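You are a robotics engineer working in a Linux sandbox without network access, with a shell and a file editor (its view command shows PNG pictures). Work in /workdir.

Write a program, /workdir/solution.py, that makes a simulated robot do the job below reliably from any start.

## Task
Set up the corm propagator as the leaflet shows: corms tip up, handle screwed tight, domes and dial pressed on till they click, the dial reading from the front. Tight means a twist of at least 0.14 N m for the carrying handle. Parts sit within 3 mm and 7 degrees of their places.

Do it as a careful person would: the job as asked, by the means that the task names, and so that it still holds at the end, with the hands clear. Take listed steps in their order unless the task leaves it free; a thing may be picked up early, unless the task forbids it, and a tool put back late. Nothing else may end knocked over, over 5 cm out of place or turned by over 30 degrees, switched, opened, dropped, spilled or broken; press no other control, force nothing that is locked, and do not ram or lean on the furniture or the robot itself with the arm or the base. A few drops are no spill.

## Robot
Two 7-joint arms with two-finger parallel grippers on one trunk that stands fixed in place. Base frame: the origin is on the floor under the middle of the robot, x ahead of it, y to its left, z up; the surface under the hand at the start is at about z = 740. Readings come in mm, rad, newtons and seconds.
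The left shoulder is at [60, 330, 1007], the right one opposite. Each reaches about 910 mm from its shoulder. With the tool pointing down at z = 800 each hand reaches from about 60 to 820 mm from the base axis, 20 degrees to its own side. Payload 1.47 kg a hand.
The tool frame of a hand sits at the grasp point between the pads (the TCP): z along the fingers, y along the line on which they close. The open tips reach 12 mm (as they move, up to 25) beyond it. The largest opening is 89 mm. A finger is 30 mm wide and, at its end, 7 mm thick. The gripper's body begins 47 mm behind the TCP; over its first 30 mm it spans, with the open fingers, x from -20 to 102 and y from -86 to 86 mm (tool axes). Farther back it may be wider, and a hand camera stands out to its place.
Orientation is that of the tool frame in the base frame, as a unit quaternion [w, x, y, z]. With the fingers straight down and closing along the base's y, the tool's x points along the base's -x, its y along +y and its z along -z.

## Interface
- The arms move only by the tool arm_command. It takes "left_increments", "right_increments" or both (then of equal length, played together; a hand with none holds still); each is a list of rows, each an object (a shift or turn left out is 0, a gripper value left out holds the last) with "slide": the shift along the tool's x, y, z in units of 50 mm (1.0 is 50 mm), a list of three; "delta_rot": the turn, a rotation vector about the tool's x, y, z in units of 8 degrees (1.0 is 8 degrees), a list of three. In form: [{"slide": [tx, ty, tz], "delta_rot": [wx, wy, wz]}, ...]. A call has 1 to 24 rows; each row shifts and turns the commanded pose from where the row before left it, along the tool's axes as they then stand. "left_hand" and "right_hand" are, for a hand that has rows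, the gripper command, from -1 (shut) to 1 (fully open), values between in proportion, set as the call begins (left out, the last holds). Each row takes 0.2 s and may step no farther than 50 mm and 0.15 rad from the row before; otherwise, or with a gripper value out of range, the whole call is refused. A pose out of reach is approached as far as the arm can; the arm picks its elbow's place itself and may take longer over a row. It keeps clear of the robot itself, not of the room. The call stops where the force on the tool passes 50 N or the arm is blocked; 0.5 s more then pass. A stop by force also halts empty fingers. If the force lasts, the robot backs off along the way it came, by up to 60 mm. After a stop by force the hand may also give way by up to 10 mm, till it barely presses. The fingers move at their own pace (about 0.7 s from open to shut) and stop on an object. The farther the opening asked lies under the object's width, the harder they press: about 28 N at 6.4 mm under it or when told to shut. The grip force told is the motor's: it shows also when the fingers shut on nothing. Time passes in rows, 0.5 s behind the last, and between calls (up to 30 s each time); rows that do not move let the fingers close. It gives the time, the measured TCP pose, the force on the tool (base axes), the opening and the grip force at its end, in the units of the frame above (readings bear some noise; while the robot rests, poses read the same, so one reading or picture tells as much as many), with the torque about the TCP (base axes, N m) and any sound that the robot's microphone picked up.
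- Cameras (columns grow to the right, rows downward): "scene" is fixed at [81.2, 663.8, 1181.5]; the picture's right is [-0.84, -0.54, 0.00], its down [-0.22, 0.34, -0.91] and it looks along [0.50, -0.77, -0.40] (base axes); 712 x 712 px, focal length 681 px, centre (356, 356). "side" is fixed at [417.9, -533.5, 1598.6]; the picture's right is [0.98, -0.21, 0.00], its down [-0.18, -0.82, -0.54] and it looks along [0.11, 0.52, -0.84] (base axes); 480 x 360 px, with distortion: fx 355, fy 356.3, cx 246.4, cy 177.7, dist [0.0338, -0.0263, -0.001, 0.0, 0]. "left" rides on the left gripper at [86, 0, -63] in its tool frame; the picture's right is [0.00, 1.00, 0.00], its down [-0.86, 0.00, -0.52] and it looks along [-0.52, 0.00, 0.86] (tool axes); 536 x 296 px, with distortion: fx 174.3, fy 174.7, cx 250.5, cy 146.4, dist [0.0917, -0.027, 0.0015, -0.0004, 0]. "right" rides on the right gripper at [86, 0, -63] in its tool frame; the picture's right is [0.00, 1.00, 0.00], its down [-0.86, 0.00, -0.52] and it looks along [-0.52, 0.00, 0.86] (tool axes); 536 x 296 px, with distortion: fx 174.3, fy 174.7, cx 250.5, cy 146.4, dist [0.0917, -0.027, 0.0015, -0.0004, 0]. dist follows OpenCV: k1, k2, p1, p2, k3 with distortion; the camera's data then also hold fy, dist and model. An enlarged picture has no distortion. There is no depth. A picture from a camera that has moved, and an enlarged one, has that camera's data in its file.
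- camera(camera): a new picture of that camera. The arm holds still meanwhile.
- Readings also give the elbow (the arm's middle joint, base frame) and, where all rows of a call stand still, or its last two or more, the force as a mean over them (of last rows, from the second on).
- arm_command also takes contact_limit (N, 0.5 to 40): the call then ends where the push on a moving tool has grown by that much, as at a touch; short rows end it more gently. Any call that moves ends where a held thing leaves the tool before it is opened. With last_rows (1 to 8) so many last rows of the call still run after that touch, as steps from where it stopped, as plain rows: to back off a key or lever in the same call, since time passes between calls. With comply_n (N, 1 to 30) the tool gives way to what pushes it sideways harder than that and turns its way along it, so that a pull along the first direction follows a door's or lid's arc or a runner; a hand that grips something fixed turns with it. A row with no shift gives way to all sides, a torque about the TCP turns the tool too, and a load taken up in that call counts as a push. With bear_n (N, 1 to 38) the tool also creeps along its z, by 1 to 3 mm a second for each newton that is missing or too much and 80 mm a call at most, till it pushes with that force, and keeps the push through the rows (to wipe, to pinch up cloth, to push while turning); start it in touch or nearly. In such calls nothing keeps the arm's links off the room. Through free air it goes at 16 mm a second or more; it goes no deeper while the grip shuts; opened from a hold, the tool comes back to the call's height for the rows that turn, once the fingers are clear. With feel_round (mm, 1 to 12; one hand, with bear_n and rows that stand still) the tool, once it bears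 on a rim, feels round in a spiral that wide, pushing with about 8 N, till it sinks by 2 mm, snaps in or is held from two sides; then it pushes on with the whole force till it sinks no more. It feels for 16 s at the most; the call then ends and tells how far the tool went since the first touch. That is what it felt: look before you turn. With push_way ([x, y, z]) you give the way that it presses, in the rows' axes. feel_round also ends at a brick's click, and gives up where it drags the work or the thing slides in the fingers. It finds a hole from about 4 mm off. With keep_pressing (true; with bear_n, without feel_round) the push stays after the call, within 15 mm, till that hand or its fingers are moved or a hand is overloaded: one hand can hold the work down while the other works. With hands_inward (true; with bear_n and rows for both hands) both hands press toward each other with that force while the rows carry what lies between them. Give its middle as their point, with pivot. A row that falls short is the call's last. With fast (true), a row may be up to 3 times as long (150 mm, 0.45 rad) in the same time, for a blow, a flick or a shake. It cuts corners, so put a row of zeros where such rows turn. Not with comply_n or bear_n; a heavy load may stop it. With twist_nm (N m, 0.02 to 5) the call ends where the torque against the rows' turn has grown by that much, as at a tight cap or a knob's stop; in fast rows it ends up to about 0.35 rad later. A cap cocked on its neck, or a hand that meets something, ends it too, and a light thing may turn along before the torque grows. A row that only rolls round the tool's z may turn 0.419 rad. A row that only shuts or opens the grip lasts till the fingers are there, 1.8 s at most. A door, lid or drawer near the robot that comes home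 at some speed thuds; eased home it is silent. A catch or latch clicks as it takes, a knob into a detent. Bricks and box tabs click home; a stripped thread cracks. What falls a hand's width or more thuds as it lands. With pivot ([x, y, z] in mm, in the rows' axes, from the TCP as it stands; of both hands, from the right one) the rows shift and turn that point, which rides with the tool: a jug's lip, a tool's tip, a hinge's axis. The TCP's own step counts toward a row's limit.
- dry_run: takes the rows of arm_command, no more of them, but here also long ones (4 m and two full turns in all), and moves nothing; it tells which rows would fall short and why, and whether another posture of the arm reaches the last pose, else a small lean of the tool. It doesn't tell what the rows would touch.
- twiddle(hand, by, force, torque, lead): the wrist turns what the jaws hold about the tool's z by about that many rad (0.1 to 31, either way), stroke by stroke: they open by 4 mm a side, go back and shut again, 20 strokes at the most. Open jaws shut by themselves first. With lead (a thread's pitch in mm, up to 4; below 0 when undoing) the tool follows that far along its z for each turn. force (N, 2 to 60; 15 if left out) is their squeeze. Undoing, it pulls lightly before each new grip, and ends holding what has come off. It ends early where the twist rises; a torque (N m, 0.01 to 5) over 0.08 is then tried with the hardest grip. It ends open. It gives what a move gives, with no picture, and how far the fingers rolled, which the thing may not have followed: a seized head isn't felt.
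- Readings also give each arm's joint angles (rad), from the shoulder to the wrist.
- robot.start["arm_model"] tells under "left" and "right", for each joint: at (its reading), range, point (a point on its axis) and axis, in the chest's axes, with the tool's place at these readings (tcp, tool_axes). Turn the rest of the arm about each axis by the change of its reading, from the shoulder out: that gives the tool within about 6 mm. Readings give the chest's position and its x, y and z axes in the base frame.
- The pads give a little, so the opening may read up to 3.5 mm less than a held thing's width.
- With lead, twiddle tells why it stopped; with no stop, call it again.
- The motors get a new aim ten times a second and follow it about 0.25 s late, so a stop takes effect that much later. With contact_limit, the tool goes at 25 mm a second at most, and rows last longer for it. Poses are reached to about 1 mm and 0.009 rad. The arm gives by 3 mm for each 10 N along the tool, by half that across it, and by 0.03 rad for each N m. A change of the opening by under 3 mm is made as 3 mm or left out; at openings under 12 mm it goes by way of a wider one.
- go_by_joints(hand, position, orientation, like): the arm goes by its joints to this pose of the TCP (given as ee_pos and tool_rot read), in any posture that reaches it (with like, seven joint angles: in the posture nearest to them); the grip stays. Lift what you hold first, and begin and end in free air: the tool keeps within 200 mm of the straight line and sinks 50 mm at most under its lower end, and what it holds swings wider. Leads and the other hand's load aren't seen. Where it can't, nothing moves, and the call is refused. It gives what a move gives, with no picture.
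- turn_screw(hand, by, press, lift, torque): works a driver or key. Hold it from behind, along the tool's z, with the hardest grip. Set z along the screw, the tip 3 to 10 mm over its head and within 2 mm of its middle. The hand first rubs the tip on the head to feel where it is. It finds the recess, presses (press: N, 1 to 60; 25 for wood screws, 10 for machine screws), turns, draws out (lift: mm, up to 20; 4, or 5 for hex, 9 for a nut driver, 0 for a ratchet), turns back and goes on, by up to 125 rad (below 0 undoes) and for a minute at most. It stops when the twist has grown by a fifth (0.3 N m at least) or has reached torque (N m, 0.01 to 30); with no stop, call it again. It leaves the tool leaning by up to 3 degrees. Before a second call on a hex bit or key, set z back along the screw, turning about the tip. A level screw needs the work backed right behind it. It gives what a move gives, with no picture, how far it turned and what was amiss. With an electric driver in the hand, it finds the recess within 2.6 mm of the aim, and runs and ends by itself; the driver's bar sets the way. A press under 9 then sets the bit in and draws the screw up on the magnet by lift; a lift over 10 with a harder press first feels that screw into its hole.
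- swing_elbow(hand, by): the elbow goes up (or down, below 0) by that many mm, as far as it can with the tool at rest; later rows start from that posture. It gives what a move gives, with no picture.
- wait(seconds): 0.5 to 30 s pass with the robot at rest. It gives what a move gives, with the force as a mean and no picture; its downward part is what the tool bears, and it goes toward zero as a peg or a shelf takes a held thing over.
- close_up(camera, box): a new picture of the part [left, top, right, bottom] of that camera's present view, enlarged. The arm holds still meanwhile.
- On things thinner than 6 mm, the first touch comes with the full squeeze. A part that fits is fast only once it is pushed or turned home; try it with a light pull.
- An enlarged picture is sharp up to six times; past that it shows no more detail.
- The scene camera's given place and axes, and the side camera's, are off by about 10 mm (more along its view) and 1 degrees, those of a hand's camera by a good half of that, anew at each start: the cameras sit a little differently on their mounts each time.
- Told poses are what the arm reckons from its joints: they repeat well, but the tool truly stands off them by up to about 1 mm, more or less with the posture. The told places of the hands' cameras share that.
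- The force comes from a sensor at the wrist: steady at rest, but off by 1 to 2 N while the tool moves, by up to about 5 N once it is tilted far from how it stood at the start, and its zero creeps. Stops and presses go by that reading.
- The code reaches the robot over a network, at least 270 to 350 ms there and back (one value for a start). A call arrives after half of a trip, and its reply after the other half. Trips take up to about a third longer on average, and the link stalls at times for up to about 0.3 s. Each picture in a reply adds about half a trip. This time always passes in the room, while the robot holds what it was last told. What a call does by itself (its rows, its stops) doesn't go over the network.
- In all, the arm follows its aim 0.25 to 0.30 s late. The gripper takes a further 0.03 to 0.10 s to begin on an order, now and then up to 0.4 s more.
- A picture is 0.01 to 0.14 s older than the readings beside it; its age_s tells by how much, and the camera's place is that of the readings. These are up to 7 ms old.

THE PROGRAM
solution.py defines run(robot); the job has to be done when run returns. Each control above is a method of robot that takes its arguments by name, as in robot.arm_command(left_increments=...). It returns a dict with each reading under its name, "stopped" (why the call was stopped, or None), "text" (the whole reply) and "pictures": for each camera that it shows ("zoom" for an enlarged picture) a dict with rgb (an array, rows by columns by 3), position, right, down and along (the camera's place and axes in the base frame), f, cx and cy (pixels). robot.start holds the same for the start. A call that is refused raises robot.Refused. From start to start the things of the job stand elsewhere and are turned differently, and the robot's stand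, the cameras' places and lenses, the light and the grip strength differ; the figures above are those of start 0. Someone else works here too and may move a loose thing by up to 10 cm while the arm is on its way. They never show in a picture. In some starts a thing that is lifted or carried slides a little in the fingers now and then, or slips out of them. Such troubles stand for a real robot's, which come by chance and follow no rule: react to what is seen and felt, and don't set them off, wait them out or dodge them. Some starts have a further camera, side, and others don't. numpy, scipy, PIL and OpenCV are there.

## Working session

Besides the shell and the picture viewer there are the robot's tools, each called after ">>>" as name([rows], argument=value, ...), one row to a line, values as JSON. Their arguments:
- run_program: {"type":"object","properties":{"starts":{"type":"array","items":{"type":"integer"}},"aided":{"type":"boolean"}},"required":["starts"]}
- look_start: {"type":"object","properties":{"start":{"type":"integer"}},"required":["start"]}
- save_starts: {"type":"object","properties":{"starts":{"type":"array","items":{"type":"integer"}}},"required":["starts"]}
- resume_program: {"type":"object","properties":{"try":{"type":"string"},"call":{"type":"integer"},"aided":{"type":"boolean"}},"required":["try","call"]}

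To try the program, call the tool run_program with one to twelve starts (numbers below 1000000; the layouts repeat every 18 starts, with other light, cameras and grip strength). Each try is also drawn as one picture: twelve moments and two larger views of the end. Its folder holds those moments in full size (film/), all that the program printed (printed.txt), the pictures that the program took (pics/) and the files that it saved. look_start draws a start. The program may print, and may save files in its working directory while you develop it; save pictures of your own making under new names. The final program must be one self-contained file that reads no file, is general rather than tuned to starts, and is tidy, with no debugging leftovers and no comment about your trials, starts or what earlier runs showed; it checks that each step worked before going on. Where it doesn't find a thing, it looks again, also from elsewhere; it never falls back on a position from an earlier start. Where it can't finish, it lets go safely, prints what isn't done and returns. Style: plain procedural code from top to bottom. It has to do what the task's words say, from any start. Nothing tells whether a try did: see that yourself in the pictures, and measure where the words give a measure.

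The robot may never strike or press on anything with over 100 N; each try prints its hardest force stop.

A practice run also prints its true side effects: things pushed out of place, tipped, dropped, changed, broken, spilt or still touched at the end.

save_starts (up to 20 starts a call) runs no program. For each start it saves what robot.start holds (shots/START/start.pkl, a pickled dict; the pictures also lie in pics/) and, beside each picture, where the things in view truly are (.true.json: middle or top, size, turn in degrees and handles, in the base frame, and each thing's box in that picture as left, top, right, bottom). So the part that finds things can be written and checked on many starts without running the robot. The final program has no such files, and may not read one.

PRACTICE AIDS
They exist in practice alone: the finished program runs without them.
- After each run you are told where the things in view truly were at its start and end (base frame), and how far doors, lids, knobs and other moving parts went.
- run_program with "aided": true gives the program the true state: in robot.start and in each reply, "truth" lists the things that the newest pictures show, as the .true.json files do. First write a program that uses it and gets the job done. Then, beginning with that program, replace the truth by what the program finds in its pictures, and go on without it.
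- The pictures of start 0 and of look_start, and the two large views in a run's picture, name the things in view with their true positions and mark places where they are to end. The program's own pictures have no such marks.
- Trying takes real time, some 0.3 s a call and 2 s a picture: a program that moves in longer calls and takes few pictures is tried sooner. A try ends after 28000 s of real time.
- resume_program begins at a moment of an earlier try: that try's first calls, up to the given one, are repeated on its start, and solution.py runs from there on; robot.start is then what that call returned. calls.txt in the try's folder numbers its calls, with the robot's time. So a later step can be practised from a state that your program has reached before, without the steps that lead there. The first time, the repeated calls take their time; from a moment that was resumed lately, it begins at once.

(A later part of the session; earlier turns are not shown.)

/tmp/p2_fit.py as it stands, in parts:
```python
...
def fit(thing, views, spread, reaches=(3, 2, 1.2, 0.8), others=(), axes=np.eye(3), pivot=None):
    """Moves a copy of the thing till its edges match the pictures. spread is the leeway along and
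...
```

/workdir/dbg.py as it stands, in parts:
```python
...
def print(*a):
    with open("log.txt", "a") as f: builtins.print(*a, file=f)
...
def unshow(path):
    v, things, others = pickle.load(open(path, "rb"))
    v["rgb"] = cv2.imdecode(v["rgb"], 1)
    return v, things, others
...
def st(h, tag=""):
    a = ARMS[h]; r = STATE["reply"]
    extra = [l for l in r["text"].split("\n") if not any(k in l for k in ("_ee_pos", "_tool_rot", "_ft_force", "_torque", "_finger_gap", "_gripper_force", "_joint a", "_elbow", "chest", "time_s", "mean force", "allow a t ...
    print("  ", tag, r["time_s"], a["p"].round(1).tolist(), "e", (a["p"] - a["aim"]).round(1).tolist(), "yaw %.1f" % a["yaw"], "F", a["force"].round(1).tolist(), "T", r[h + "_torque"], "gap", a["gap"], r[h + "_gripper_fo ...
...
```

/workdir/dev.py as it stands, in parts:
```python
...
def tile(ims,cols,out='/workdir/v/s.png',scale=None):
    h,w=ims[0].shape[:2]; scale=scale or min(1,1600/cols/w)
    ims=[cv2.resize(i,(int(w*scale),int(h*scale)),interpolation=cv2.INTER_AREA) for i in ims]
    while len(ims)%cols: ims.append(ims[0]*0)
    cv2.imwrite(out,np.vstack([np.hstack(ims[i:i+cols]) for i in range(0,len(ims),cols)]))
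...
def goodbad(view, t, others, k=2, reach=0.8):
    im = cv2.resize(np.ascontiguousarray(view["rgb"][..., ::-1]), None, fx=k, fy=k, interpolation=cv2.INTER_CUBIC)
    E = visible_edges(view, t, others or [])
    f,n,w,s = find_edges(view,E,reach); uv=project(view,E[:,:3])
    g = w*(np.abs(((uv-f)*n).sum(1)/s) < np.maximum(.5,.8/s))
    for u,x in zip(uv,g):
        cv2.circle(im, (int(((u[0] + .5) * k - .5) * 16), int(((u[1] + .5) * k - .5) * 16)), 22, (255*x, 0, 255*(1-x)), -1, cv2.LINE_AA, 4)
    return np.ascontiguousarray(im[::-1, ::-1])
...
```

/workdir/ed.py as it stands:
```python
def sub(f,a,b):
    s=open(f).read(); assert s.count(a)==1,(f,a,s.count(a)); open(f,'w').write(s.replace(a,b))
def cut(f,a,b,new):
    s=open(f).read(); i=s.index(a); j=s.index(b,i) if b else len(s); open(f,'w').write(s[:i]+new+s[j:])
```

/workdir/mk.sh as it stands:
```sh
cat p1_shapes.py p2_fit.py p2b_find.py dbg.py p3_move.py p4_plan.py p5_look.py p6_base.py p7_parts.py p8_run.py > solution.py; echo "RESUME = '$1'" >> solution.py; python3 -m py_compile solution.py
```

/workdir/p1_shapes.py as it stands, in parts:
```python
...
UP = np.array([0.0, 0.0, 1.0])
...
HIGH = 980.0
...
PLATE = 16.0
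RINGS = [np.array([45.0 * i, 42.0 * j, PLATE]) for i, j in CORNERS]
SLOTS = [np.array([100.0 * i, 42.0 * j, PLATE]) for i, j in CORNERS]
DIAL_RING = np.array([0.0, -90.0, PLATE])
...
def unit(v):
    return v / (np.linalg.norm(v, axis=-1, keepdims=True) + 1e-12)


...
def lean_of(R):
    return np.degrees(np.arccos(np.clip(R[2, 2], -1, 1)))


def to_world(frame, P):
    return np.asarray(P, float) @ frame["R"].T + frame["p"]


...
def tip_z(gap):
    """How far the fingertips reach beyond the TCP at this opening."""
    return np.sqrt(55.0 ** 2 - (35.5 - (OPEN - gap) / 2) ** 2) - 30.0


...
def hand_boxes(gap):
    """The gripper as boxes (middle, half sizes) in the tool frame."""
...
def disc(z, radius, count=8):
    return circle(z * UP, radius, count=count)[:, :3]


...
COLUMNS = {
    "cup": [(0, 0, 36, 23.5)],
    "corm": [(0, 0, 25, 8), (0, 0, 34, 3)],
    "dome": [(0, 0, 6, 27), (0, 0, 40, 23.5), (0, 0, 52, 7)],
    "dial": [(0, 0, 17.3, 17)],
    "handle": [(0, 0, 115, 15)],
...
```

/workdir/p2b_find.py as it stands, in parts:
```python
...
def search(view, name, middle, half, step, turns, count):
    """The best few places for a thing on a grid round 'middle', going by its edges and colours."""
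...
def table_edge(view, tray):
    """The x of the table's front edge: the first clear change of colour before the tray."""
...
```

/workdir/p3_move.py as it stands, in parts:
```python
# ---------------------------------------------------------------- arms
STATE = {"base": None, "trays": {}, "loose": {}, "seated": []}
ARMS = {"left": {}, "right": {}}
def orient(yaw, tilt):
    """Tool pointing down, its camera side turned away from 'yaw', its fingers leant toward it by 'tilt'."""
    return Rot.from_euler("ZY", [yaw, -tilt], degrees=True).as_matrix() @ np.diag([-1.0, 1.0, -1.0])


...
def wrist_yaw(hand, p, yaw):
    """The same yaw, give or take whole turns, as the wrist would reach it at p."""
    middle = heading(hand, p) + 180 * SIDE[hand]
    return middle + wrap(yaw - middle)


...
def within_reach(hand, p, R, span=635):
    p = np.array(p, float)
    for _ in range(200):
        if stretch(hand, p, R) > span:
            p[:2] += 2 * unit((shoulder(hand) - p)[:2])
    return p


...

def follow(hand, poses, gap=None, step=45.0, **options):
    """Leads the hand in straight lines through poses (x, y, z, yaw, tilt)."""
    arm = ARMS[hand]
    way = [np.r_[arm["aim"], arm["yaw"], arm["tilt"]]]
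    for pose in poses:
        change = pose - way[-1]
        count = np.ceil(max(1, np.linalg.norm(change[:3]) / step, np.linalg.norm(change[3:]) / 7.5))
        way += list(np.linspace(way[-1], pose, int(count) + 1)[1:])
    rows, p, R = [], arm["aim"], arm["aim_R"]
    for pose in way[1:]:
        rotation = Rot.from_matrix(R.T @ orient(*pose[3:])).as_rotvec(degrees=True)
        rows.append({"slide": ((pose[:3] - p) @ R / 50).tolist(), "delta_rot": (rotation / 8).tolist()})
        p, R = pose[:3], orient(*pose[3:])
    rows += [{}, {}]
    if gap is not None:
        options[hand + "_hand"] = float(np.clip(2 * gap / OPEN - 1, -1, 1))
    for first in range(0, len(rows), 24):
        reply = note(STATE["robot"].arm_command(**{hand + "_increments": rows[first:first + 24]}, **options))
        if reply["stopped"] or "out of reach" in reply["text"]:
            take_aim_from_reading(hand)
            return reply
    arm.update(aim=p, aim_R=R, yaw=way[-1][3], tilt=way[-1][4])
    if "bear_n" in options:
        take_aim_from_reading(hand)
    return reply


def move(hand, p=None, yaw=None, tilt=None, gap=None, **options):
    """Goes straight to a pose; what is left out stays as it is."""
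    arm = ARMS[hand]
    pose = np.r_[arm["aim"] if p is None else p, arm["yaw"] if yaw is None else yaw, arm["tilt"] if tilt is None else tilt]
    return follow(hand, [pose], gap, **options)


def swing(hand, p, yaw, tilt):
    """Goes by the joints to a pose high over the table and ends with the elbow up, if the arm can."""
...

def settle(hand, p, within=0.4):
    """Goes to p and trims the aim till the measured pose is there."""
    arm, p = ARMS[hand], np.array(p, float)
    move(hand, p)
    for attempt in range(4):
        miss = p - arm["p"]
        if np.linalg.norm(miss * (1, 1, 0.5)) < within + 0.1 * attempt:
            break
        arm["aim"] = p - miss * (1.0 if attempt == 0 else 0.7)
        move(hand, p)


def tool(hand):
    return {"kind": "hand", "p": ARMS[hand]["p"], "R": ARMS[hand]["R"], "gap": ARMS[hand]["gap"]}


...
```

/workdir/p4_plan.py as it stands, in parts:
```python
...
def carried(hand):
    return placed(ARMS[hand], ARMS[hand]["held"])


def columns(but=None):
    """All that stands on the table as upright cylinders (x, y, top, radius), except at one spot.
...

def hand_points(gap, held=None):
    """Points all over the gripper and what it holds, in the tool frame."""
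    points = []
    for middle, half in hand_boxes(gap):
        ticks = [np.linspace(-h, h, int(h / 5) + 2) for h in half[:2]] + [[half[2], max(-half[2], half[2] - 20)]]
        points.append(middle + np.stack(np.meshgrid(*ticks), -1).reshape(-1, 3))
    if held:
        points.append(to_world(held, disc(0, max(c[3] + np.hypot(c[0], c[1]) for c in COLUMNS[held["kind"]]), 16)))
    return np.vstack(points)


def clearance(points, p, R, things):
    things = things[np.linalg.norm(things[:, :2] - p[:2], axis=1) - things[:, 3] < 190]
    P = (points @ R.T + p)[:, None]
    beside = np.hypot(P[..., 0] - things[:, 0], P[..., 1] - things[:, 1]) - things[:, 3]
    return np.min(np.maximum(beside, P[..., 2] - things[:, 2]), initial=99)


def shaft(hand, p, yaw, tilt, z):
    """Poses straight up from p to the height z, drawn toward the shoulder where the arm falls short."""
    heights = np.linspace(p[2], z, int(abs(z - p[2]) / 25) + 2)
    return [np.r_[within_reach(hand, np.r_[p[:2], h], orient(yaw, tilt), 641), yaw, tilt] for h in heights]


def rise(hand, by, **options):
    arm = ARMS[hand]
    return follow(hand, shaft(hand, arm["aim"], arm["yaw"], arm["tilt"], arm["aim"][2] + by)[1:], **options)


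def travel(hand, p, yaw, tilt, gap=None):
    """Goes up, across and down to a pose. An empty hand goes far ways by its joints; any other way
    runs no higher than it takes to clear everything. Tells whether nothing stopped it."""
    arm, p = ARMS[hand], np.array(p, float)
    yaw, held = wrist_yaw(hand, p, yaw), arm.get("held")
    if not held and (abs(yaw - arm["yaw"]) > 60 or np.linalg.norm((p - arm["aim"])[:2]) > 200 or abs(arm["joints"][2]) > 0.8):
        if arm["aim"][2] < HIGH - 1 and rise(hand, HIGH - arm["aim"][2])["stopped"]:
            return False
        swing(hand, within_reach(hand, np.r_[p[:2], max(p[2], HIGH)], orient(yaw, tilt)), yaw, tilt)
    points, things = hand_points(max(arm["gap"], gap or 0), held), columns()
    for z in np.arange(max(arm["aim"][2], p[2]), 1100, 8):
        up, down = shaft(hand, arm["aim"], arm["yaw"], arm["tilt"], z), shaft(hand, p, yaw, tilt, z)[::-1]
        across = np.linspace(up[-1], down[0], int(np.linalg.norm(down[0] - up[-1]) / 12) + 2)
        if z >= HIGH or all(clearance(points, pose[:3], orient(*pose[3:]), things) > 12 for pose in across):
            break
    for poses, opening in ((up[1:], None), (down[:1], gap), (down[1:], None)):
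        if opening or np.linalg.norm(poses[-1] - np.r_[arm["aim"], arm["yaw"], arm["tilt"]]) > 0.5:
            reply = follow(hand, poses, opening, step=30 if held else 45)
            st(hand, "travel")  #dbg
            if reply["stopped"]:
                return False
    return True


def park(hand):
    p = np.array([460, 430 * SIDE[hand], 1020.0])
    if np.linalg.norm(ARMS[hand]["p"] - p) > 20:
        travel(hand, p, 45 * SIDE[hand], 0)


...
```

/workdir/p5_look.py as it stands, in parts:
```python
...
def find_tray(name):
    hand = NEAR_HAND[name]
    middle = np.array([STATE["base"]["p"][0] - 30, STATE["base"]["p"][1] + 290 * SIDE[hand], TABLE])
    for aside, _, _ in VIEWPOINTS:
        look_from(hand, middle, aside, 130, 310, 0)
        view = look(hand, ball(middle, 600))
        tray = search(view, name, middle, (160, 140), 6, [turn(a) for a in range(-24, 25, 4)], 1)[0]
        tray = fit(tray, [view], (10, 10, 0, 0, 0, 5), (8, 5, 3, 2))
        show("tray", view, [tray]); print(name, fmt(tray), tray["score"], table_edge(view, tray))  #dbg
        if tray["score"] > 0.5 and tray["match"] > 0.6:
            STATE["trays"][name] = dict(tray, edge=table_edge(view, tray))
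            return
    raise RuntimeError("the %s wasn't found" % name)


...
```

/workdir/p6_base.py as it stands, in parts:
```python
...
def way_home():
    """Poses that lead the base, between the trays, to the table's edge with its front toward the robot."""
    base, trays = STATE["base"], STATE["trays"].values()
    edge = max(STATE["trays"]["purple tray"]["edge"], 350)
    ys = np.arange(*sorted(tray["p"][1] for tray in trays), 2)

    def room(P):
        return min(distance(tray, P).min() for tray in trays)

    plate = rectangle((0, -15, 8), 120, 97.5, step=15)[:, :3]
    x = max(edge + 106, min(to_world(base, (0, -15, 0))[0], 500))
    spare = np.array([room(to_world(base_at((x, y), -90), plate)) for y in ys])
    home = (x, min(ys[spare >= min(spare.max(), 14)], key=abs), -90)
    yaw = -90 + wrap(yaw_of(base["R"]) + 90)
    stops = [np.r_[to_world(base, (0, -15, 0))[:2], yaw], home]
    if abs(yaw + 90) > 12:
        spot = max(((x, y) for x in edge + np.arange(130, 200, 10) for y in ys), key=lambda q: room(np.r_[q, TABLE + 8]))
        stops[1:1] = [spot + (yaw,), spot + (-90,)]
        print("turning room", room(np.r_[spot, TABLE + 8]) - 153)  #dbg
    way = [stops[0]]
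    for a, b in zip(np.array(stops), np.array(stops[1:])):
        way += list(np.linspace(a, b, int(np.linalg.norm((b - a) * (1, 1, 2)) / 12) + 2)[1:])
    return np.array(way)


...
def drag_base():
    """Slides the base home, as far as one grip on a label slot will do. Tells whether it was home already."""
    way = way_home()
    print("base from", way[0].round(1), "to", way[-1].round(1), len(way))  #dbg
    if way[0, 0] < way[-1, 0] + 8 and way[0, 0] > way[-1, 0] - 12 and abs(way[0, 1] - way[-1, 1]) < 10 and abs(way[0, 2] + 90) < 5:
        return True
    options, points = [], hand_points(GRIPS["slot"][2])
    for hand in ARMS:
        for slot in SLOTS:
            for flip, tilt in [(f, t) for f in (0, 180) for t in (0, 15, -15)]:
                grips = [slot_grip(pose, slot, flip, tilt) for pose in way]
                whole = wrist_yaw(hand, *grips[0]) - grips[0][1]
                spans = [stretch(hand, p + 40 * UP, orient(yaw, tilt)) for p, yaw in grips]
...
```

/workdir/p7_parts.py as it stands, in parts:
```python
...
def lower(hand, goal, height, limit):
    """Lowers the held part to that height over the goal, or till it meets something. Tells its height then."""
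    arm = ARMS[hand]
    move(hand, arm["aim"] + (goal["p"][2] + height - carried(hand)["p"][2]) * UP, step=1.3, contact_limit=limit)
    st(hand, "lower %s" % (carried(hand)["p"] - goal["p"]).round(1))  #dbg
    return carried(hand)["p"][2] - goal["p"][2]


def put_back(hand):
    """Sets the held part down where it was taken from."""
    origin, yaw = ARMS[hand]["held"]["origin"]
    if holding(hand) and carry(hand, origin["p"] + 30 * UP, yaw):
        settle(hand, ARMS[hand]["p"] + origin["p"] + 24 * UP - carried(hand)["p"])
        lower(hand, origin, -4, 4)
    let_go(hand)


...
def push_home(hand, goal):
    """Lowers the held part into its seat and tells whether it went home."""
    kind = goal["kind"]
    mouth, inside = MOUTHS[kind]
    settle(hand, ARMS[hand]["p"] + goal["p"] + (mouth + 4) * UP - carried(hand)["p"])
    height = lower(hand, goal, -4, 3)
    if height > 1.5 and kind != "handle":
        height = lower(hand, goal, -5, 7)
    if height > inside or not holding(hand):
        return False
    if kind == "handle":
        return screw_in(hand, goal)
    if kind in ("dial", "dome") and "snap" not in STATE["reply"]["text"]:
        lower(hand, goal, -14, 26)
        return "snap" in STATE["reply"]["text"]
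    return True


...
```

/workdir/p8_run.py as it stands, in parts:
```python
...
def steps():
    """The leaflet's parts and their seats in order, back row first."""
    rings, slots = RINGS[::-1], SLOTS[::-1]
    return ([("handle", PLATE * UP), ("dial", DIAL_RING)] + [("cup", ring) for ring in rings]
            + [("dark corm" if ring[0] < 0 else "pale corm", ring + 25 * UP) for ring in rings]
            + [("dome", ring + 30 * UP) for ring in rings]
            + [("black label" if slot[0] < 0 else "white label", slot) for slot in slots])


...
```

```bash
cd /workdir && cat > t3.py <<'E'
from dev import *
import re
def seats(run):
    out=[]
    for d in sorted(glob.glob(f'/workdir/runs/{run:03d}_*')):
        L=[l for l in open(d+'/log.txt') if l.startswith('carried')]
        F=sorted(glob.glob(d+'/d*_seat.pkl'))
        for l,f in zip(L,F):
            s=float(re.search(r'slid ([-0-9.]+) ',l).group(1))
            m=re.search(r'TRUE-EST \[(.*?)\] yaw (\S+) tilt (\S+)',l)
            tr=None
            if m and np.linalg.norm(eval(m.group(1)))<15: tr=(np.array(eval(m.group(1))),float(m.group(3)))
            out.append((f,s,tr,l.split()[1]))
    return out
def get(c):
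    v,things,_=unshow(c[0]); part=dict(things[0]); part["p"]=part["p"]+c[1]*UP
    return v,part
if __name__=="__main__":
    C=seats(28); ims=[]
    for c in C:
        if (c[2] and (abs(c[2][0][2])>2.2 or c[2][1]>2) and 'start26' not in c[0]) or 'start26/d027' in c[0]:
            v,part=get(c); ims.append(goodbad(v,part,[],k=1.5)); print(c)
    tile(ims,3)
E
python3 t3.py
```

```text
('/workdir/runs/028_start24/d032_seat.pkl', -1.1, (array([-1.3, -0.1,  2.8]), 3.0), 'cup')
('/workdir/runs/028_start24/d052_seat.pkl', -2.4, (array([ 0.5, -1.3,  4.6]), 2.0), 'corm')
('/workdir/runs/028_start25/d094_seat.pkl', 3.9, (array([-0.5, -0.8, -3. ]), 0.0), 'label')
('/workdir/runs/028_start26/d027_seat.pkl', 1.2, None, 'handle')
('/workdir/runs/028_start27/d056_seat.pkl', 3.3, (array([0.4, 0.4, 3.7]), 0.0), 'corm')
('/workdir/runs/028_start27/d097_seat.pkl', 2.2, (array([-0.8,  0. , -2.6]), 0.0), 'dome')
('/workdir/runs/028_start29/d054_seat.pkl', -0.6, (array([-0.5,  0. ,  1. ]), 3.0), 'cup')
('/workdir/runs/028_start29/d099_seat.pkl', 1.6, (array([ 0.2,  0.4, -2.9]), 0.0), 'label')
('/workdir/runs/028_start34/d032_seat.pkl', -0.6, (array([-1.6,  0.6,  3.5]), 4.0), 'cup')
```

View /workdir/v/s.png

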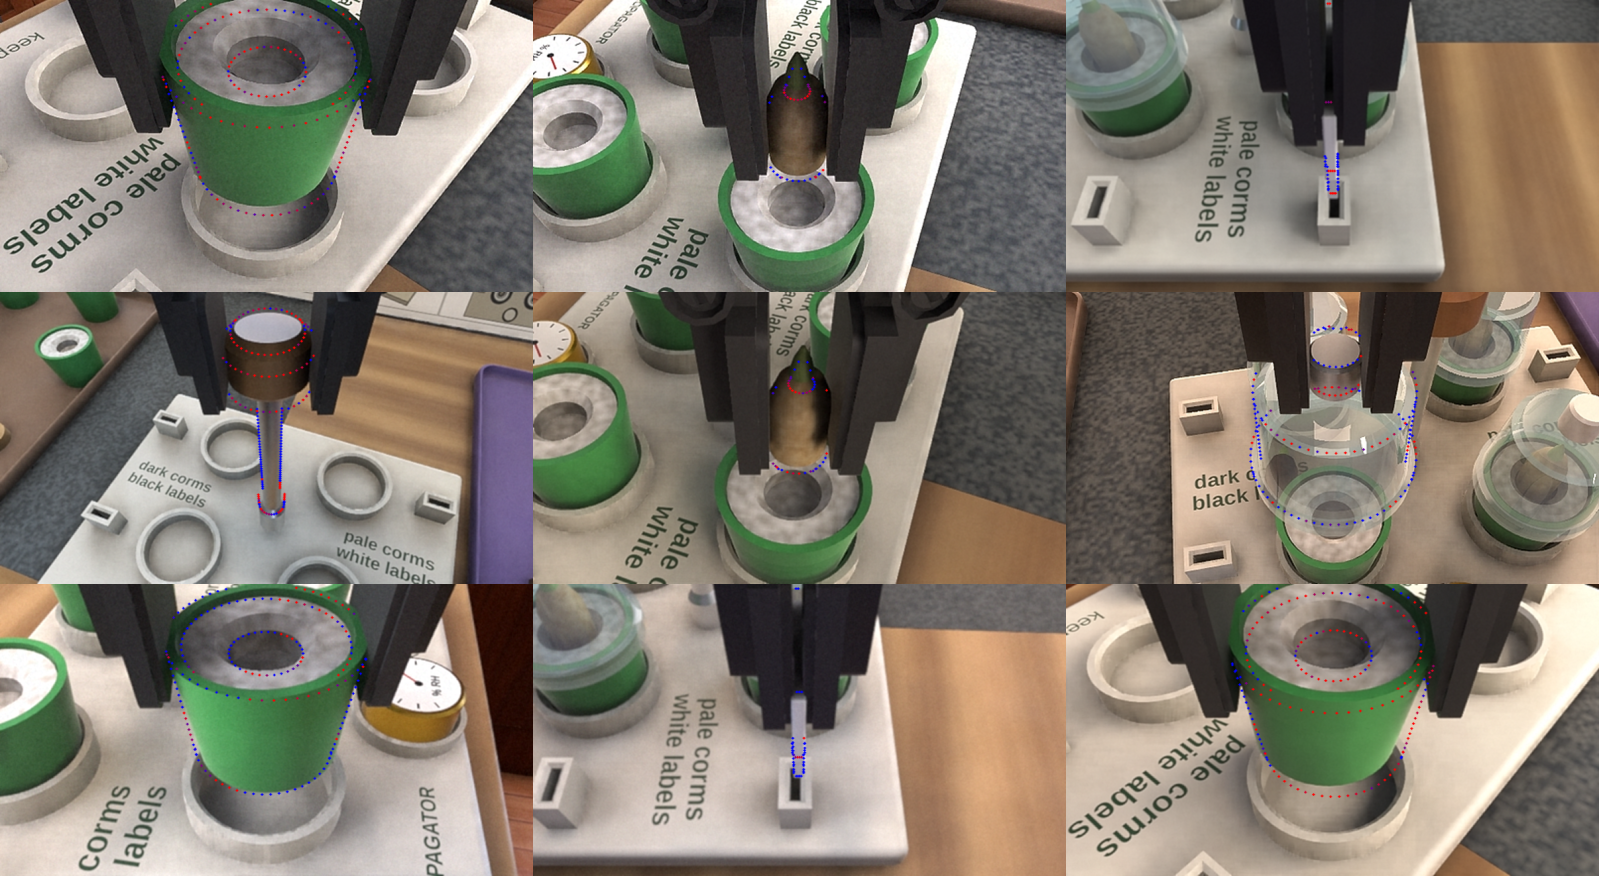

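```bash
cd /workdir && cat > t4.py <<'E'
from t3 import *
from multiprocessing import Pool
def fit_held(view, part, arm, others=()):
    pads = to_world(arm, (0, 0, tip_z(arm["gap"]) - 8))
    fits = []
    for lean in (0, -8, 8):
        R = Rot.from_rotvec(lean * arm["R"][:, 1], degrees=True).as_matrix()
        for slide in (0, -3, 3, -6, 6):
            shift = arm["R"] @ (0.8 * slide, 0, 0.6 * slide)
            one = fit(dict(part, p=pads + shift + R @ (part["p"] - pads), R=R @ part["R"]), [view], SPREAD, (3, 2, 1.2, 0.8), others, arm["R"], pads)
            fits.append(dict(one, rank=one["match"] - 0.008 * np.linalg.norm(one["p"] - part["p"]) - 0.004 * abs(lean_of(part["R"].T @ one["R"]))))
    return max(fits, key=lambda one: one["rank"])
SPREAD=(1.5,0.5,1.5,0.5,2,0)
def job(c):
    v,part=get(c); arm=v["hands"][0]
    nom=fit(part,[v],(0.3,0.5,0.3,0.5,0.3,0),(1.2,0.8),(),arm["R"])
    f=fit_held(v,part,arm)
    h={"cup": 18, "corm": 17, "dome": 26, "label": 25, "dial": 8.6, "handle": 57.4}[part["kind"]]
    d=((f["p"]+h*f["R"][:,2])-(part["p"]+h*part["R"][:,2]))@arm["R"]
    a=Rot.from_matrix(f["R"]@part["R"].T).as_rotvec(degrees=True)@arm["R"]
    return c[0][14:],part["kind"],nom["match"],f["match"],d,a[1],None if c[2] is None else (c[2][0]@arm["R"],c[2][1])
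if __name__=="__main__":
    C=[c for c in seats(28)+seats(27) if 'start26' not in c[0] or 'd025' in c[0] or 'd027' in c[0] or 'd029' in c[0]]
    R=Pool(8).map(job,C); pickle.dump(R,open('v/t4.pkl','wb'))
    for k in ("handle","dial","cup","corm","dome","label"):
        r=[x for x in R if x[1]==k]
        D=np.array([np.r_[x[4],x[5]] for x in r])
        print(k,len(r),'median',np.median(D,0).round(1),'mad',(1.5*np.median(abs(D-np.median(D,0)),0)).round(2),'nom match',np.percentile([x[2] for x in r],[10,50]).round(2))
        for x in r:
            if np.linalg.norm(x[4])>2 or abs(x[5])>2.5 or x[3]-x[2]>0.08 or (x[6] and (abs(x[6][0][2])>2.2 or x[6][1]>2)): print('   ',x[0],'%.2f %.2f'%x[2:4],x[4].round(1),'%.1f'%x[5],x[6] and (x[6][0].round(1),x[6][1]))
E
nproc; time OMP_NUM_THREADS=1 python3 t4.py
```

```text
2Traceback (most recent call last):
  File "/workdir/t4.py", line 23, in <module>
    C=[c for c in seats(28)+seats(27) if 'start26' not in c[0] or 'd025' in c[0] or 'd027' in c[0] or 'd029' in c[0]]
                            ~~~~~^^^^
  File "/workdir/t3.py", line 9, in seats
    s=float(re.search(r'slid ([-0-9.]+) ',l).group(1))
            ^^^^^^^^^^^^^^^^^^^^^^^^^^^^^^^^^^^^^^
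AttributeError: 'NoneType' object has no attribute 'group'

real	0m0.336s
user	0m0.308s
sys	0m0.020s
```

```bash
cd /workdir && sed -i 's/seats(28)+seats(27)/seats(28)/; s/Pool(8)/Pool(2)/' t4.py && time OMP_NUM_THREADS=1 python3 t4.py
```

```text
handle 14 median [-0.1 -0.1  0.   0.2] mad [0.29 0.11 0.18 0.09] nom match [0.71 0.94]
    028_start26/d027_seat.pkl 0.64 0.75 [ 2.6 -0.2 -0.2] 0.1 None
    028_start26/d029_seat.pkl 0.58 0.80 [ 2.3 -0.2 -2.6] 6.3 None
dial 10 median [-1.1  0.1  0.8 -1.2] mad [0.33 0.07 0.33 0.39] nom match [0.84 0.87]
    028_start24/d027_seat.pkl 0.87 0.97 [-1.   0.   0.9] -1.2 None
    028_start25/d027_seat.pkl 0.87 0.96 [-0.8  0.1  0.1] -1.5 None
    028_start30/d027_seat.pkl 0.88 0.99 [-1.2  0.1  0.7] -2.0 None
    028_start32/d027_seat.pkl 0.85 0.96 [-1.1 -0.2  0.8] -0.9 None
    028_start34/d027_seat.pkl 0.84 0.97 [-1.3 -0.1  1.1] -1.6 None
    028_start35/d027_seat.pkl 0.86 0.98 [-1.1  0.   1.2] -1.2 None
    028_start36/d027_seat.pkl 0.82 0.94 [-1.3  0.2  0.8] -1.2 None
cup 44 median [-0.2 -0.   0.4  0. ] mad [0.2  0.04 0.26 0.18] nom match [0.93 0.97]
    028_start24/d032_seat.pkl 0.43 0.87 [-1.6  0.9 -1.8] -0.3 (array([-1. ,  1.1, -2.7]), 3.0)
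    028_start29/d054_seat.pkl 0.85 0.91 [-0.4 -0.4 -0.3] 0.4 (array([-0.1, -0.5, -1. ]), 3.0)
    028_start34/d032_seat.pkl 0.37 0.82 [-2.1  1.  -1.9] -1.5 (array([-1.8,  0.9, -3.4]), 4.0)
corm 43 median [-0.1 -0.  -0.   0.2] mad [0.22 0.1  0.23 0.29] nom match [0.72 0.95]
    028_start24/d052_seat.pkl 0.64 0.81 [-0.9 -0.  -1.8] 1.3 (array([ 1.4, -0.1, -4.6]), 2.0)
    028_start27/d056_seat.pkl 0.57 0.81 [-1.4  0.1 -1.5] 1.1 (array([-0.2, -0.5, -3.7]), 0.0)
    028_start28/d057_seat.pkl 0.48 1.00 [-1.5 -0.  -1.5] 1.1 (array([-1.6, -0.5, -1.4]), 1.0)
dome 44 median [ 0.   0.  -0.6 -0.1] mad [0.16 0.03 0.34 0.13] nom match [0.77 0.83]
    028_start27/d097_seat.pkl 0.74 0.87 [0.1 0.  1.6] -0.7 (array([ 0.8, -0.1,  2.6]), 0.0)
label 44 median [-0.6 -0.  -0.3 -0.8] mad [0.26 0.07 0.17 0.21] nom match [0.84 0.93]
    028_start25/d094_seat.pkl 0.77 0.98 [ 1.5 -0.   1.6] -0.9 (array([0.8, 0.5, 3. ]), 0.0)
    028_start28/d092_seat.pkl 0.86 0.95 [-0.5 -0.  -0.4] -0.7 (array([-0.3,  0.3, -0.1]), 0.0)
    028_start29/d099_seat.pkl 0.93 0.97 [ 0.8 -0.   0.5] -1.0 (array([-0.4, -0.2,  2.9]), 0.0)
    028_start30/d092_seat.pkl 0.81 0.90 [-0.3 -0.1 -0.1] -1.0 (array([-0.3, -1.2, -0. ]), 0.0)
    028_start32/d092_seat.pkl 0.76 0.89 [-0.6  0.  -0.3] -0.8 (array([-0.5, -0.9, -0.3]), 0.0)
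    028_start33/d108_seat.pkl 0.84 0.93 [-0.8 -0.1 -0.3] -0.7 (array([-0.3,  0.1, -0.1]), 0.0)
    028_start35/d102_seat.pkl 0.93 0.99 [ 0.8 -0.2  1.9] -7.7 (array([-0.5, -0.6, -0.2]), 0.0)
    028_start36/d097_seat.pkl 0.89 0.98 [-0.6  0.2 -0.5] -0.3 (array([ 0.3, -0.3, -0.1]), 1.0)
real	1m42.512s
user	3m11.584s
sys	0m10.613s
```

```bash
cd /workdir && mkdir -p bak2 && cp p*.py bak2/ && cat ed.py && python3 - <<'E'
from ed import *
cut('p4_plan.py','def hand_points','def shaft','''def hand_points(gap, held=None):
    """Points all over the gripper and what it holds, in the tool frame."""
    points = []
    for middle, half in hand_boxes(gap):
        ticks = [np.linspace(-h, h, int(h / 5) + 2) for h in half[:2]] + [[half[2], max(-half[2], half[2] - 20)]]
        points.append(middle + np.stack(np.meshgrid(*ticks), -1).reshape(-1, 3))
    for x, y, top, radius in COLUMNS[held["kind"]] if held else []:
        points += [to_world(held, disc(z, radius, 12) + (x, y, 0)) for z in (0, top)]
    return np.vstack(points)


def gaps(points, p, R, things):
    """How far each point of the hand lies beside each of the columns near it, and how far over it."""
    things = things[np.linalg.norm(things[:, :2] - p[:2], axis=1) - things[:, 3] < 230]
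    P = (points @ R.T + p)[:, None]
    return np.hypot(P[..., 0] - things[:, 0], P[..., 1] - things[:, 1]) - things[:, 3], P[..., 2] - things[:, 2]


def clearance(points, p, R, things):
    return np.min(np.maximum(*gaps(points, p, R, things)), initial=99)


''')
cut('p4_plan.py','def travel','def park','''def route(hand, end, points):
    """Poses across to the end pose that run no higher than it takes to clear everything.
    A held part goes round high things rather than over them, and keeps off the table's edge."""
    arm, things, ways = ARMS[hand], columns(), []
    start = np.r_[arm["aim"], arm["yaw"], arm["tilt"]]
    level, length = max(start[2], end[2]), np.linalg.norm((end - start)[:2])
    for detour in range(-150, 151, 30) if arm.get("held") and length > 150 else [0]:
        share = np.linspace(0, 1, int(max((length + abs(detour)) / 20, np.abs(end - start)[3:].max() / 7)) + 2)[:, None]
        way = start + share * (end - start)
        way[:, :3] += detour * np.minimum(1, 2 - 4 * abs(share - 0.5)) * unit(np.cross(UP, (end - start)[:3]))
        for pose in way:
            beside, over = gaps(points, pose[:3], orient(*pose[3:]), things)
            pose[2] = max(level, min(pose[2] + 12 - np.min(over[beside < 12], initial=99), HIGH))
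        z = ndimage.maximum_filter1d(way[:, 2], 3)
        way[:, 2] = np.minimum(np.maximum.accumulate(z), np.maximum.accumulate(z[::-1])[::-1])
        reached = np.array([np.r_[within_reach(hand, pose[:3], orient(*pose[3:]), 641), pose[3:]] for pose in way])
        risk = way[:, 2] + 0.6 * np.maximum(STATE["edge"] + 130 - way[:, 0], 0)
        ways.append((risk.mean() + abs(detour) * (0.05 + np.abs(reached - way).max()), reached))
    return min(ways, key=lambda way: way[0])[1]


def travel(hand, p, yaw, tilt, gap=None):
    """Goes up, across and down to a pose; an empty hand goes far ways by its joints.
    Tells whether it got there, with what it held."""
    arm, p = ARMS[hand], np.array(p, float)
    yaw, held = wrist_yaw(hand, p, yaw), arm.get("held")
    if not held and (abs(yaw - arm["yaw"]) > 60 or np.linalg.norm((p - arm["aim"])[:2]) > 200 or abs(arm["joints"][2]) > 0.8):
        if arm["aim"][2] < HIGH - 1 and rise(hand, HIGH - arm["aim"][2])["stopped"]:
            return False
        swing(hand, within_reach(hand, np.r_[p[:2], max(p[2], HIGH)], orient(yaw, tilt)), yaw, tilt)
    across = route(hand, np.r_[p, yaw, tilt], hand_points(max(arm["gap"], gap or 0), held))
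    if held: print("route", across[::3, :3].round().astype(int).tolist())  #dbg
    up = shaft(hand, arm["aim"], arm["yaw"], arm["tilt"], across[0, 2])
    down = shaft(hand, p, yaw, tilt, across[-1, 2])[::-1]
    for poses, opening in ((up[1:], None), (across[1:], gap), (down[1:], None)):
        if opening or np.linalg.norm(poses[-1] - np.r_[arm["aim"], arm["yaw"], arm["tilt"]]) > 0.5:
            reply = follow(hand, poses, opening, step=25 if held else 45)
            st(hand, "travel")  #dbg
            if reply["stopped"] or lost(hand):
                return False
    return True


''')
sub('p3_move.py','STATE = {"base": None,','STATE = {"edge": 0, "base": None,')
sub('p3_move.py','def follow(hand','''def lost(hand):
    """Whether a part that was held has left the fingers."""
    return "held" in ARMS[hand] and ARMS[hand]["gap"] < 1.5


def follow(hand''')
sub('p3_move.py','if reply["stopped"] or "out of reach" in reply["text"]:','if reply["stopped"] or "out of reach" in reply["text"] or lost(hand):')
cut('p3_move.py','def settle','def tool','''def settle(hand, p, point=(0, 0, 0), **options):
    """Brings a point of the tool to p, and trims the aim till the readings show it there."""
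    arm = ARMS[hand]
    for attempt in range(5):
        miss = p - to_world(arm, point)
        if attempt and np.linalg.norm(miss * (1, 1, 0.5)) < 0.3 + 0.1 * attempt:
            break
        aim = p - arm["aim_R"] @ point
        if attempt:
            arm["aim"] = aim - miss * (1.0 if attempt == 1 else 0.7)
        if move(hand, aim, **options)["stopped"]:
            return False
    return True


''')
sub('p5_look.py','''            STATE["trays"][name] = dict(tray, edge=table_edge(view, tray))
''','''            STATE["trays"][name], STATE["edge"] = tray, table_edge(view, tray)
''')
sub('p6_base.py','edge = max(STATE["trays"]["purple tray"]["edge"], 350)','edge = max(STATE["edge"], 350)')
sub('p6_base.py','x = max(edge + 106, min(to_world(base, (0, -15, 0))[0], 500))','x = max(edge + 106, min(edge + 175, 560))')
sub('p6_base.py','if way[0, 0] < way[-1, 0] + 8 and way[0, 0] > way[-1, 0] - 12 and abs(way[0, 1] - way[-1, 1]) < 10 and abs(way[0, 2] + 90) < 5:','if all(np.abs(way[-1] - way[0]) < (10, 10, 5)):')
sub('p7_parts.py','''    settle(hand, ARMS[hand]["p"] + goal["p"] + (mouth + 4) * UP - carried(hand)["p"])
''','''    if not settle(hand, goal["p"] + (mouth + 5) * UP, ARMS[hand]["held"]["p"], contact_limit=4):
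        return False
''')
sub('p7_parts.py','''settle(hand, ARMS[hand]["p"] + origin["p"] + 24 * UP - carried(hand)["p"])''','''settle(hand, origin["p"] + 24 * UP, ARMS[hand]["held"]["p"], contact_limit=4)''')
sub('p7_parts.py','height = lower(hand, goal, -4, 3)','height = lower(hand, goal, -7, 3)')
sub('p7_parts.py','height = lower(hand, goal, -5, 7)','height = lower(hand, goal, -7, 7)')
sub('p8_run.py','''    """The leaflet's parts and their seats in order, back row first."""
    rings, slots = RINGS[::-1], SLOTS[::-1]
    return ([("handle", PLATE * UP), ("dial", DIAL_RING)] + [("cup", ring) for ring in rings]
            + [("dark corm" if ring[0] < 0 else "pale corm", ring + 25 * UP) for ring in rings]
            + [("dome", ring + 30 * UP) for ring in rings]
            + [("black label" if slot[0] < 0 else "white label", slot) for slot in slots])''','''    """The leaflet's parts and their seats in order: the back row first, and first the side far from the tray."""
    from_left, from_right = (3, 2, 1, 0), (2, 3, 0, 1)
    return ([("handle", PLATE * UP), ("dial", DIAL_RING)] + [("cup", RINGS[i]) for i in from_left]
            + [("dark corm" if RINGS[i][0] < 0 else "pale corm", RINGS[i] + 25 * UP) for i in from_left]
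            + [("dome", RINGS[i] + 30 * UP) for i in from_right]
            + [("black label" if SLOTS[i][0] < 0 else "white label", SLOTS[i]) for i in from_right])''')
E
grep -n "edge" runs/028_start2*/log.txt | head -0; grep -h -E "^(brown|purple) tray" runs/028_*/log.txt runs/027_*/log.txt | awk '{printf "%s %s %s | ", $1,$4,$NF} NR%2==0{print ""}'
```

```text
def sub(f,a,b):
    s=open(f).read(); assert s.count(a)==1,(f,a,s.count(a)); open(f,'w').write(s.replace(a,b))
def cut(f,a,b,new):
    s=open(f).read(); i=s.index(a); j=s.index(b,i) if b else len(s); open(f,'w').write(s[:i]+new+s[j:])
brown [564.97, 406.7188607059038 | purple [563.26, 364.9100569674294 | 
brown [498.96, 316.3959296506067 | purple [513.02, 313.96968945141555 | 
brown [564.26, 406.20260654033774 | purple [563.57, 363.2800462647046 | 
brown [545.66, 363.3912037132367 | purple [563.69, 365.54934444806975 | 
brown [606.02, 412.82913161496447 | purple [613.41, 413.2234364786511 | 
brown [662.82, 505.73747383238833 | purple [663.03, 467.3607345757838 | 
brown [610.51, 415.33401299098824 | purple [612.92, 413.76070657733 | 
brown [557.51, 364.41948451918165 | purple [560.26, 363.4786641555117 | 
brown [615.27, 415.146354575366 | purple [611.79, 413.5412182225504 | 
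brown [563.22, 404.9297435376466 | purple [564.32, 365.7934766971191 | 
brown [549.04, 363.42117229922644 | purple [562.01, 360.8367219966369 | 
brown [563.27, 405.1284075621407 | purple [561.6, 362.22145989697526 | 
brown [563.98, 404.4126439364013 | purple [562.54, 361.3985466898187 | 
brown [513.9, 355.8855462075503 | purple [513.32, 313.57306347170845 | 
brown [541.88, 364.47792137402837 | purple [562.34, 364.74665250742976 | 
brown [604.99, 410.9060632983337 | purple [611.4, 410.6999136591701 | 
brown [662.84, 491.901595296847 | purple [663.04, 498.684078447037 | 
brown [663.63, 506.12691524494744 | purple [663.1, 463.0778837215877 | 
```

```bash
cd /workdir && python3 - <<'E'
from ed import *
sub('p3_move.py','"edge": 0,','"edge": np.inf,')
sub('p5_look.py','tray, table_edge(view, tray)\n','tray, min(STATE["edge"], table_edge(view, tray))\n')
cut('t4.py','def fit_held','def job','''def fit_held(view, part, arm, others=()):
    pads = to_world(arm, (0, 0, tip_z(arm["gap"]) - 8))
    fits = []
    for lean in (0, -5, 5, -10, 10) if part["kind"]=="handle" else (0,):
        R = Rot.from_rotvec(lean * arm["R"][:, 1], degrees=True).as_matrix()
        for slide in (0, -3, 3, -6, 6, 9):
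            guess = dict(part, p=pads + slide * arm["R"][:, 2] + R @ (part["p"] - pads), R=R @ part["R"])
            one = fit(guess, [view], SPREAD, (3, 2, 1.2, 0.8), others, arm["R"], pads)
            fits.append(dict(one, rank=one["match"] - 0.008 * np.linalg.norm(one["p"] - part["p"])))
    return max(fits, key=lambda one: one["rank"])
import os
SPREAD=eval(os.environ.get("S","(0.5,0.5,3,1,1,0)"))
''')
E
time OMP_NUM_THREADS=1 python3 t4.py
```

```text
handle 14 median [ 0.  -0.1 -0.1  0.2] mad [0.17 0.12 0.17 0.1 ] nom match [0.71 0.94]
    028_start26/d027_seat.pkl 0.64 0.73 [ 1.  -0.2  1.1] 1.0 None
    028_start26/d029_seat.pkl 0.58 0.80 [ 3.8 -0.2 -4. ] 5.3 None
dial 10 median [-0.5  0.   0.3 -0.7] mad [0.13 0.04 0.31 0.32] nom match [0.84 0.87]
    028_start25/d027_seat.pkl 0.87 0.96 [-0.5  0.1 -0.1] -1.0 None
    028_start30/d027_seat.pkl 0.88 0.97 [-0.6  0.   0.4] -0.6 None
    028_start36/d027_seat.pkl 0.82 0.92 [-0.5  0.1  0.1] -0.6 None
cup 44 median [-0.2 -0.   0.3  0. ] mad [0.15 0.05 0.29 0.11] nom match [0.93 0.97]
    028_start24/d032_seat.pkl 0.43 0.96 [-1.3  1.  -2.1] -0.4 (array([-1. ,  1.1, -2.7]), 3.0)
    028_start29/d054_seat.pkl 0.85 0.95 [-0.3 -0.5 -0.4] 0.1 (array([-0.1, -0.5, -1. ]), 3.0)
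    028_start34/d032_seat.pkl 0.37 0.96 [-1.6  1.2 -2.3] -0.8 (array([-1.8,  0.9, -3.4]), 4.0)
corm 43 median [ 0.  -0.  -0.1  0.1] mad [0.08 0.1  0.23 0.12] nom match [0.72 0.95]
    028_start24/d052_seat.pkl 0.64 0.81 [ 0.2 -0.1 -3. ] 0.2 (array([ 1.4, -0.1, -4.6]), 2.0)
    028_start27/d056_seat.pkl 0.57 0.83 [-0.   0.2 -3. ] -0.1 (array([-0.2, -0.5, -3.7]), 0.0)
    028_start28/d057_seat.pkl 0.48 1.00 [-0.   0.  -2.9] 0.1 (array([-1.6, -0.5, -1.4]), 1.0)
dome 44 median [ 0.   0.  -0.7 -0. ] mad [0.13 0.03 0.33 0.1 ] nom match [0.77 0.83]
    028_start27/d097_seat.pkl 0.74 0.85 [0.1 0.  1.9] -0.4 (array([ 0.8, -0.1,  2.6]), 0.0)
label 44 median [-0.2 -0.  -0.8 -0.8] mad [0.2  0.08 0.41 0.19] nom match [0.84 0.93]
    028_start25/d094_seat.pkl 0.77 0.98 [ 0.  -0.1  3.6] -0.3 (array([0.8, 0.5, 3. ]), 0.0)
    028_start28/d092_seat.pkl 0.86 0.95 [-0.4 -0.  -0.6] -0.7 (array([-0.3,  0.3, -0.1]), 0.0)
    028_start29/d099_seat.pkl 0.93 0.94 [-0.4  0.2  2.4] -0.6 (array([-0.4, -0.2,  2.9]), 0.0)
    028_start30/d092_seat.pkl 0.81 0.93 [-0.2 -0.1 -0.4] -0.8 (array([-0.3, -1.2, -0. ]), 0.0)
    028_start32/d092_seat.pkl 0.76 0.87 [-0.2  0.1 -0.9] -0.8 (array([-0.5, -0.9, -0.3]), 0.0)
    028_start33/d108_seat.pkl 0.84 0.94 [-0.2 -0.1 -1. ] -0.8 (array([-0.3,  0.1, -0.1]), 0.0)
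    028_start36/d097_seat.pkl 0.89 0.98 [-0.3  0.1 -0.9] -0.4 (array([ 0.3, -0.3, -0.1]), 1.0)
real	1m1.247s
user	1m52.167s
sys	0m5.:00s
```

```bash
cd /workdir && cat > t5.py <<'E'
from t3 import *
C=[c for c in seats(28) if 'start26/d027' in c[0] or 'start26/d029' in c[0]]
ims=[]
for c in C:
    v,part=get(c); arm=v["hands"][0]
    pads = to_world(arm, (0, 0, tip_z(arm["gap"]) - 8)); F=[]
    for lean in range(-20,21,5):
        R = Rot.from_rotvec(lean * arm["R"][:, 1], degrees=True).as_matrix()
        for sx in (-4,0,4):
          for sz in (-4,0,4):
            g=dict(part,p=pads+arm["R"]@(sx,0,sz)+R@(part["p"]-pads),R=R@part["R"])
            F.append(fit(g,[v],(2,.5,2,1,3,0),(3,2,1.2,.8),(),arm["R"],pads))
    F.sort(key=lambda f:-f["match"])
    for f in F[:12:2]:
        print('%.2f'%f["match"],'foot',((f["p"]-part["p"])@arm["R"]).round(1),'knob',((f["p"]+103*f["R"][:,2]-part["p"]-103*part["R"][:,2])@arm["R"]).round(1),(Rot.from_matrix(f["R"]@part["R"].T).as_rotvec(degrees=True)@arm["R"]).round(1))
    ims.append(goodbad(v,F[0],[],k=3)[:,500:1100]); print()
tile(ims,2)
E
python3 t5.py
```

```text
0.89 foot [ 8.7 -0.5  4.2] knob [-8.5  0.   5.7] [0.3 9.6 0. ]
0.87 foot [15.5 -0.4  1.9] knob [-6.1 -0.1  4.2] [ 0.2 12.1  0. ]
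0.86 foot [16.  -0.3  1.2] knob [-4.9 -0.1  3.3] [ 0.1 11.7  0. ]
0.82 foot [ 4.2 -0.3 -3.3] knob [-1.3 -0.1 -3.2] [0.1 3.  0. ]
0.80 foot [ 2.8 -0.4  0. ] knob [-4.6 -0.   0.3] [0.2 4.1 0. ]
0.79 foot [-2.4 -0.4 -1. ] knob [-3.9 -0.  -1. ] [0.2 0.9 0. ]

0.92 foot [15.4 -0.4  2.8] knob [-8.6 -0.   5.6] [ 0.2 13.4  0. ]
0.88 foot [21.1 -0.3  0.4] knob [-6.  -0.1  4. ] [ 0.1 15.2  0. ]
0.85 foot [21.6 -0.3 -0.2] knob [-5.  -0.1  3.3] [ 0.1 15.   0. ]
0.82 foot [ 7.5 -0.4 -0.1] knob [-5.3  0.   0.6] [0.2 7.1 0. ]
0.77 foot [14.2 -0.3 -2. ] knob [-1.6 -0.1 -0.8] [0.1 8.8 0. ]
0.76 foot [ 7.4 -0.2 -0.2] knob [ 2.6 -0.1 -0.1] [0.1 2.7 0. ]
```

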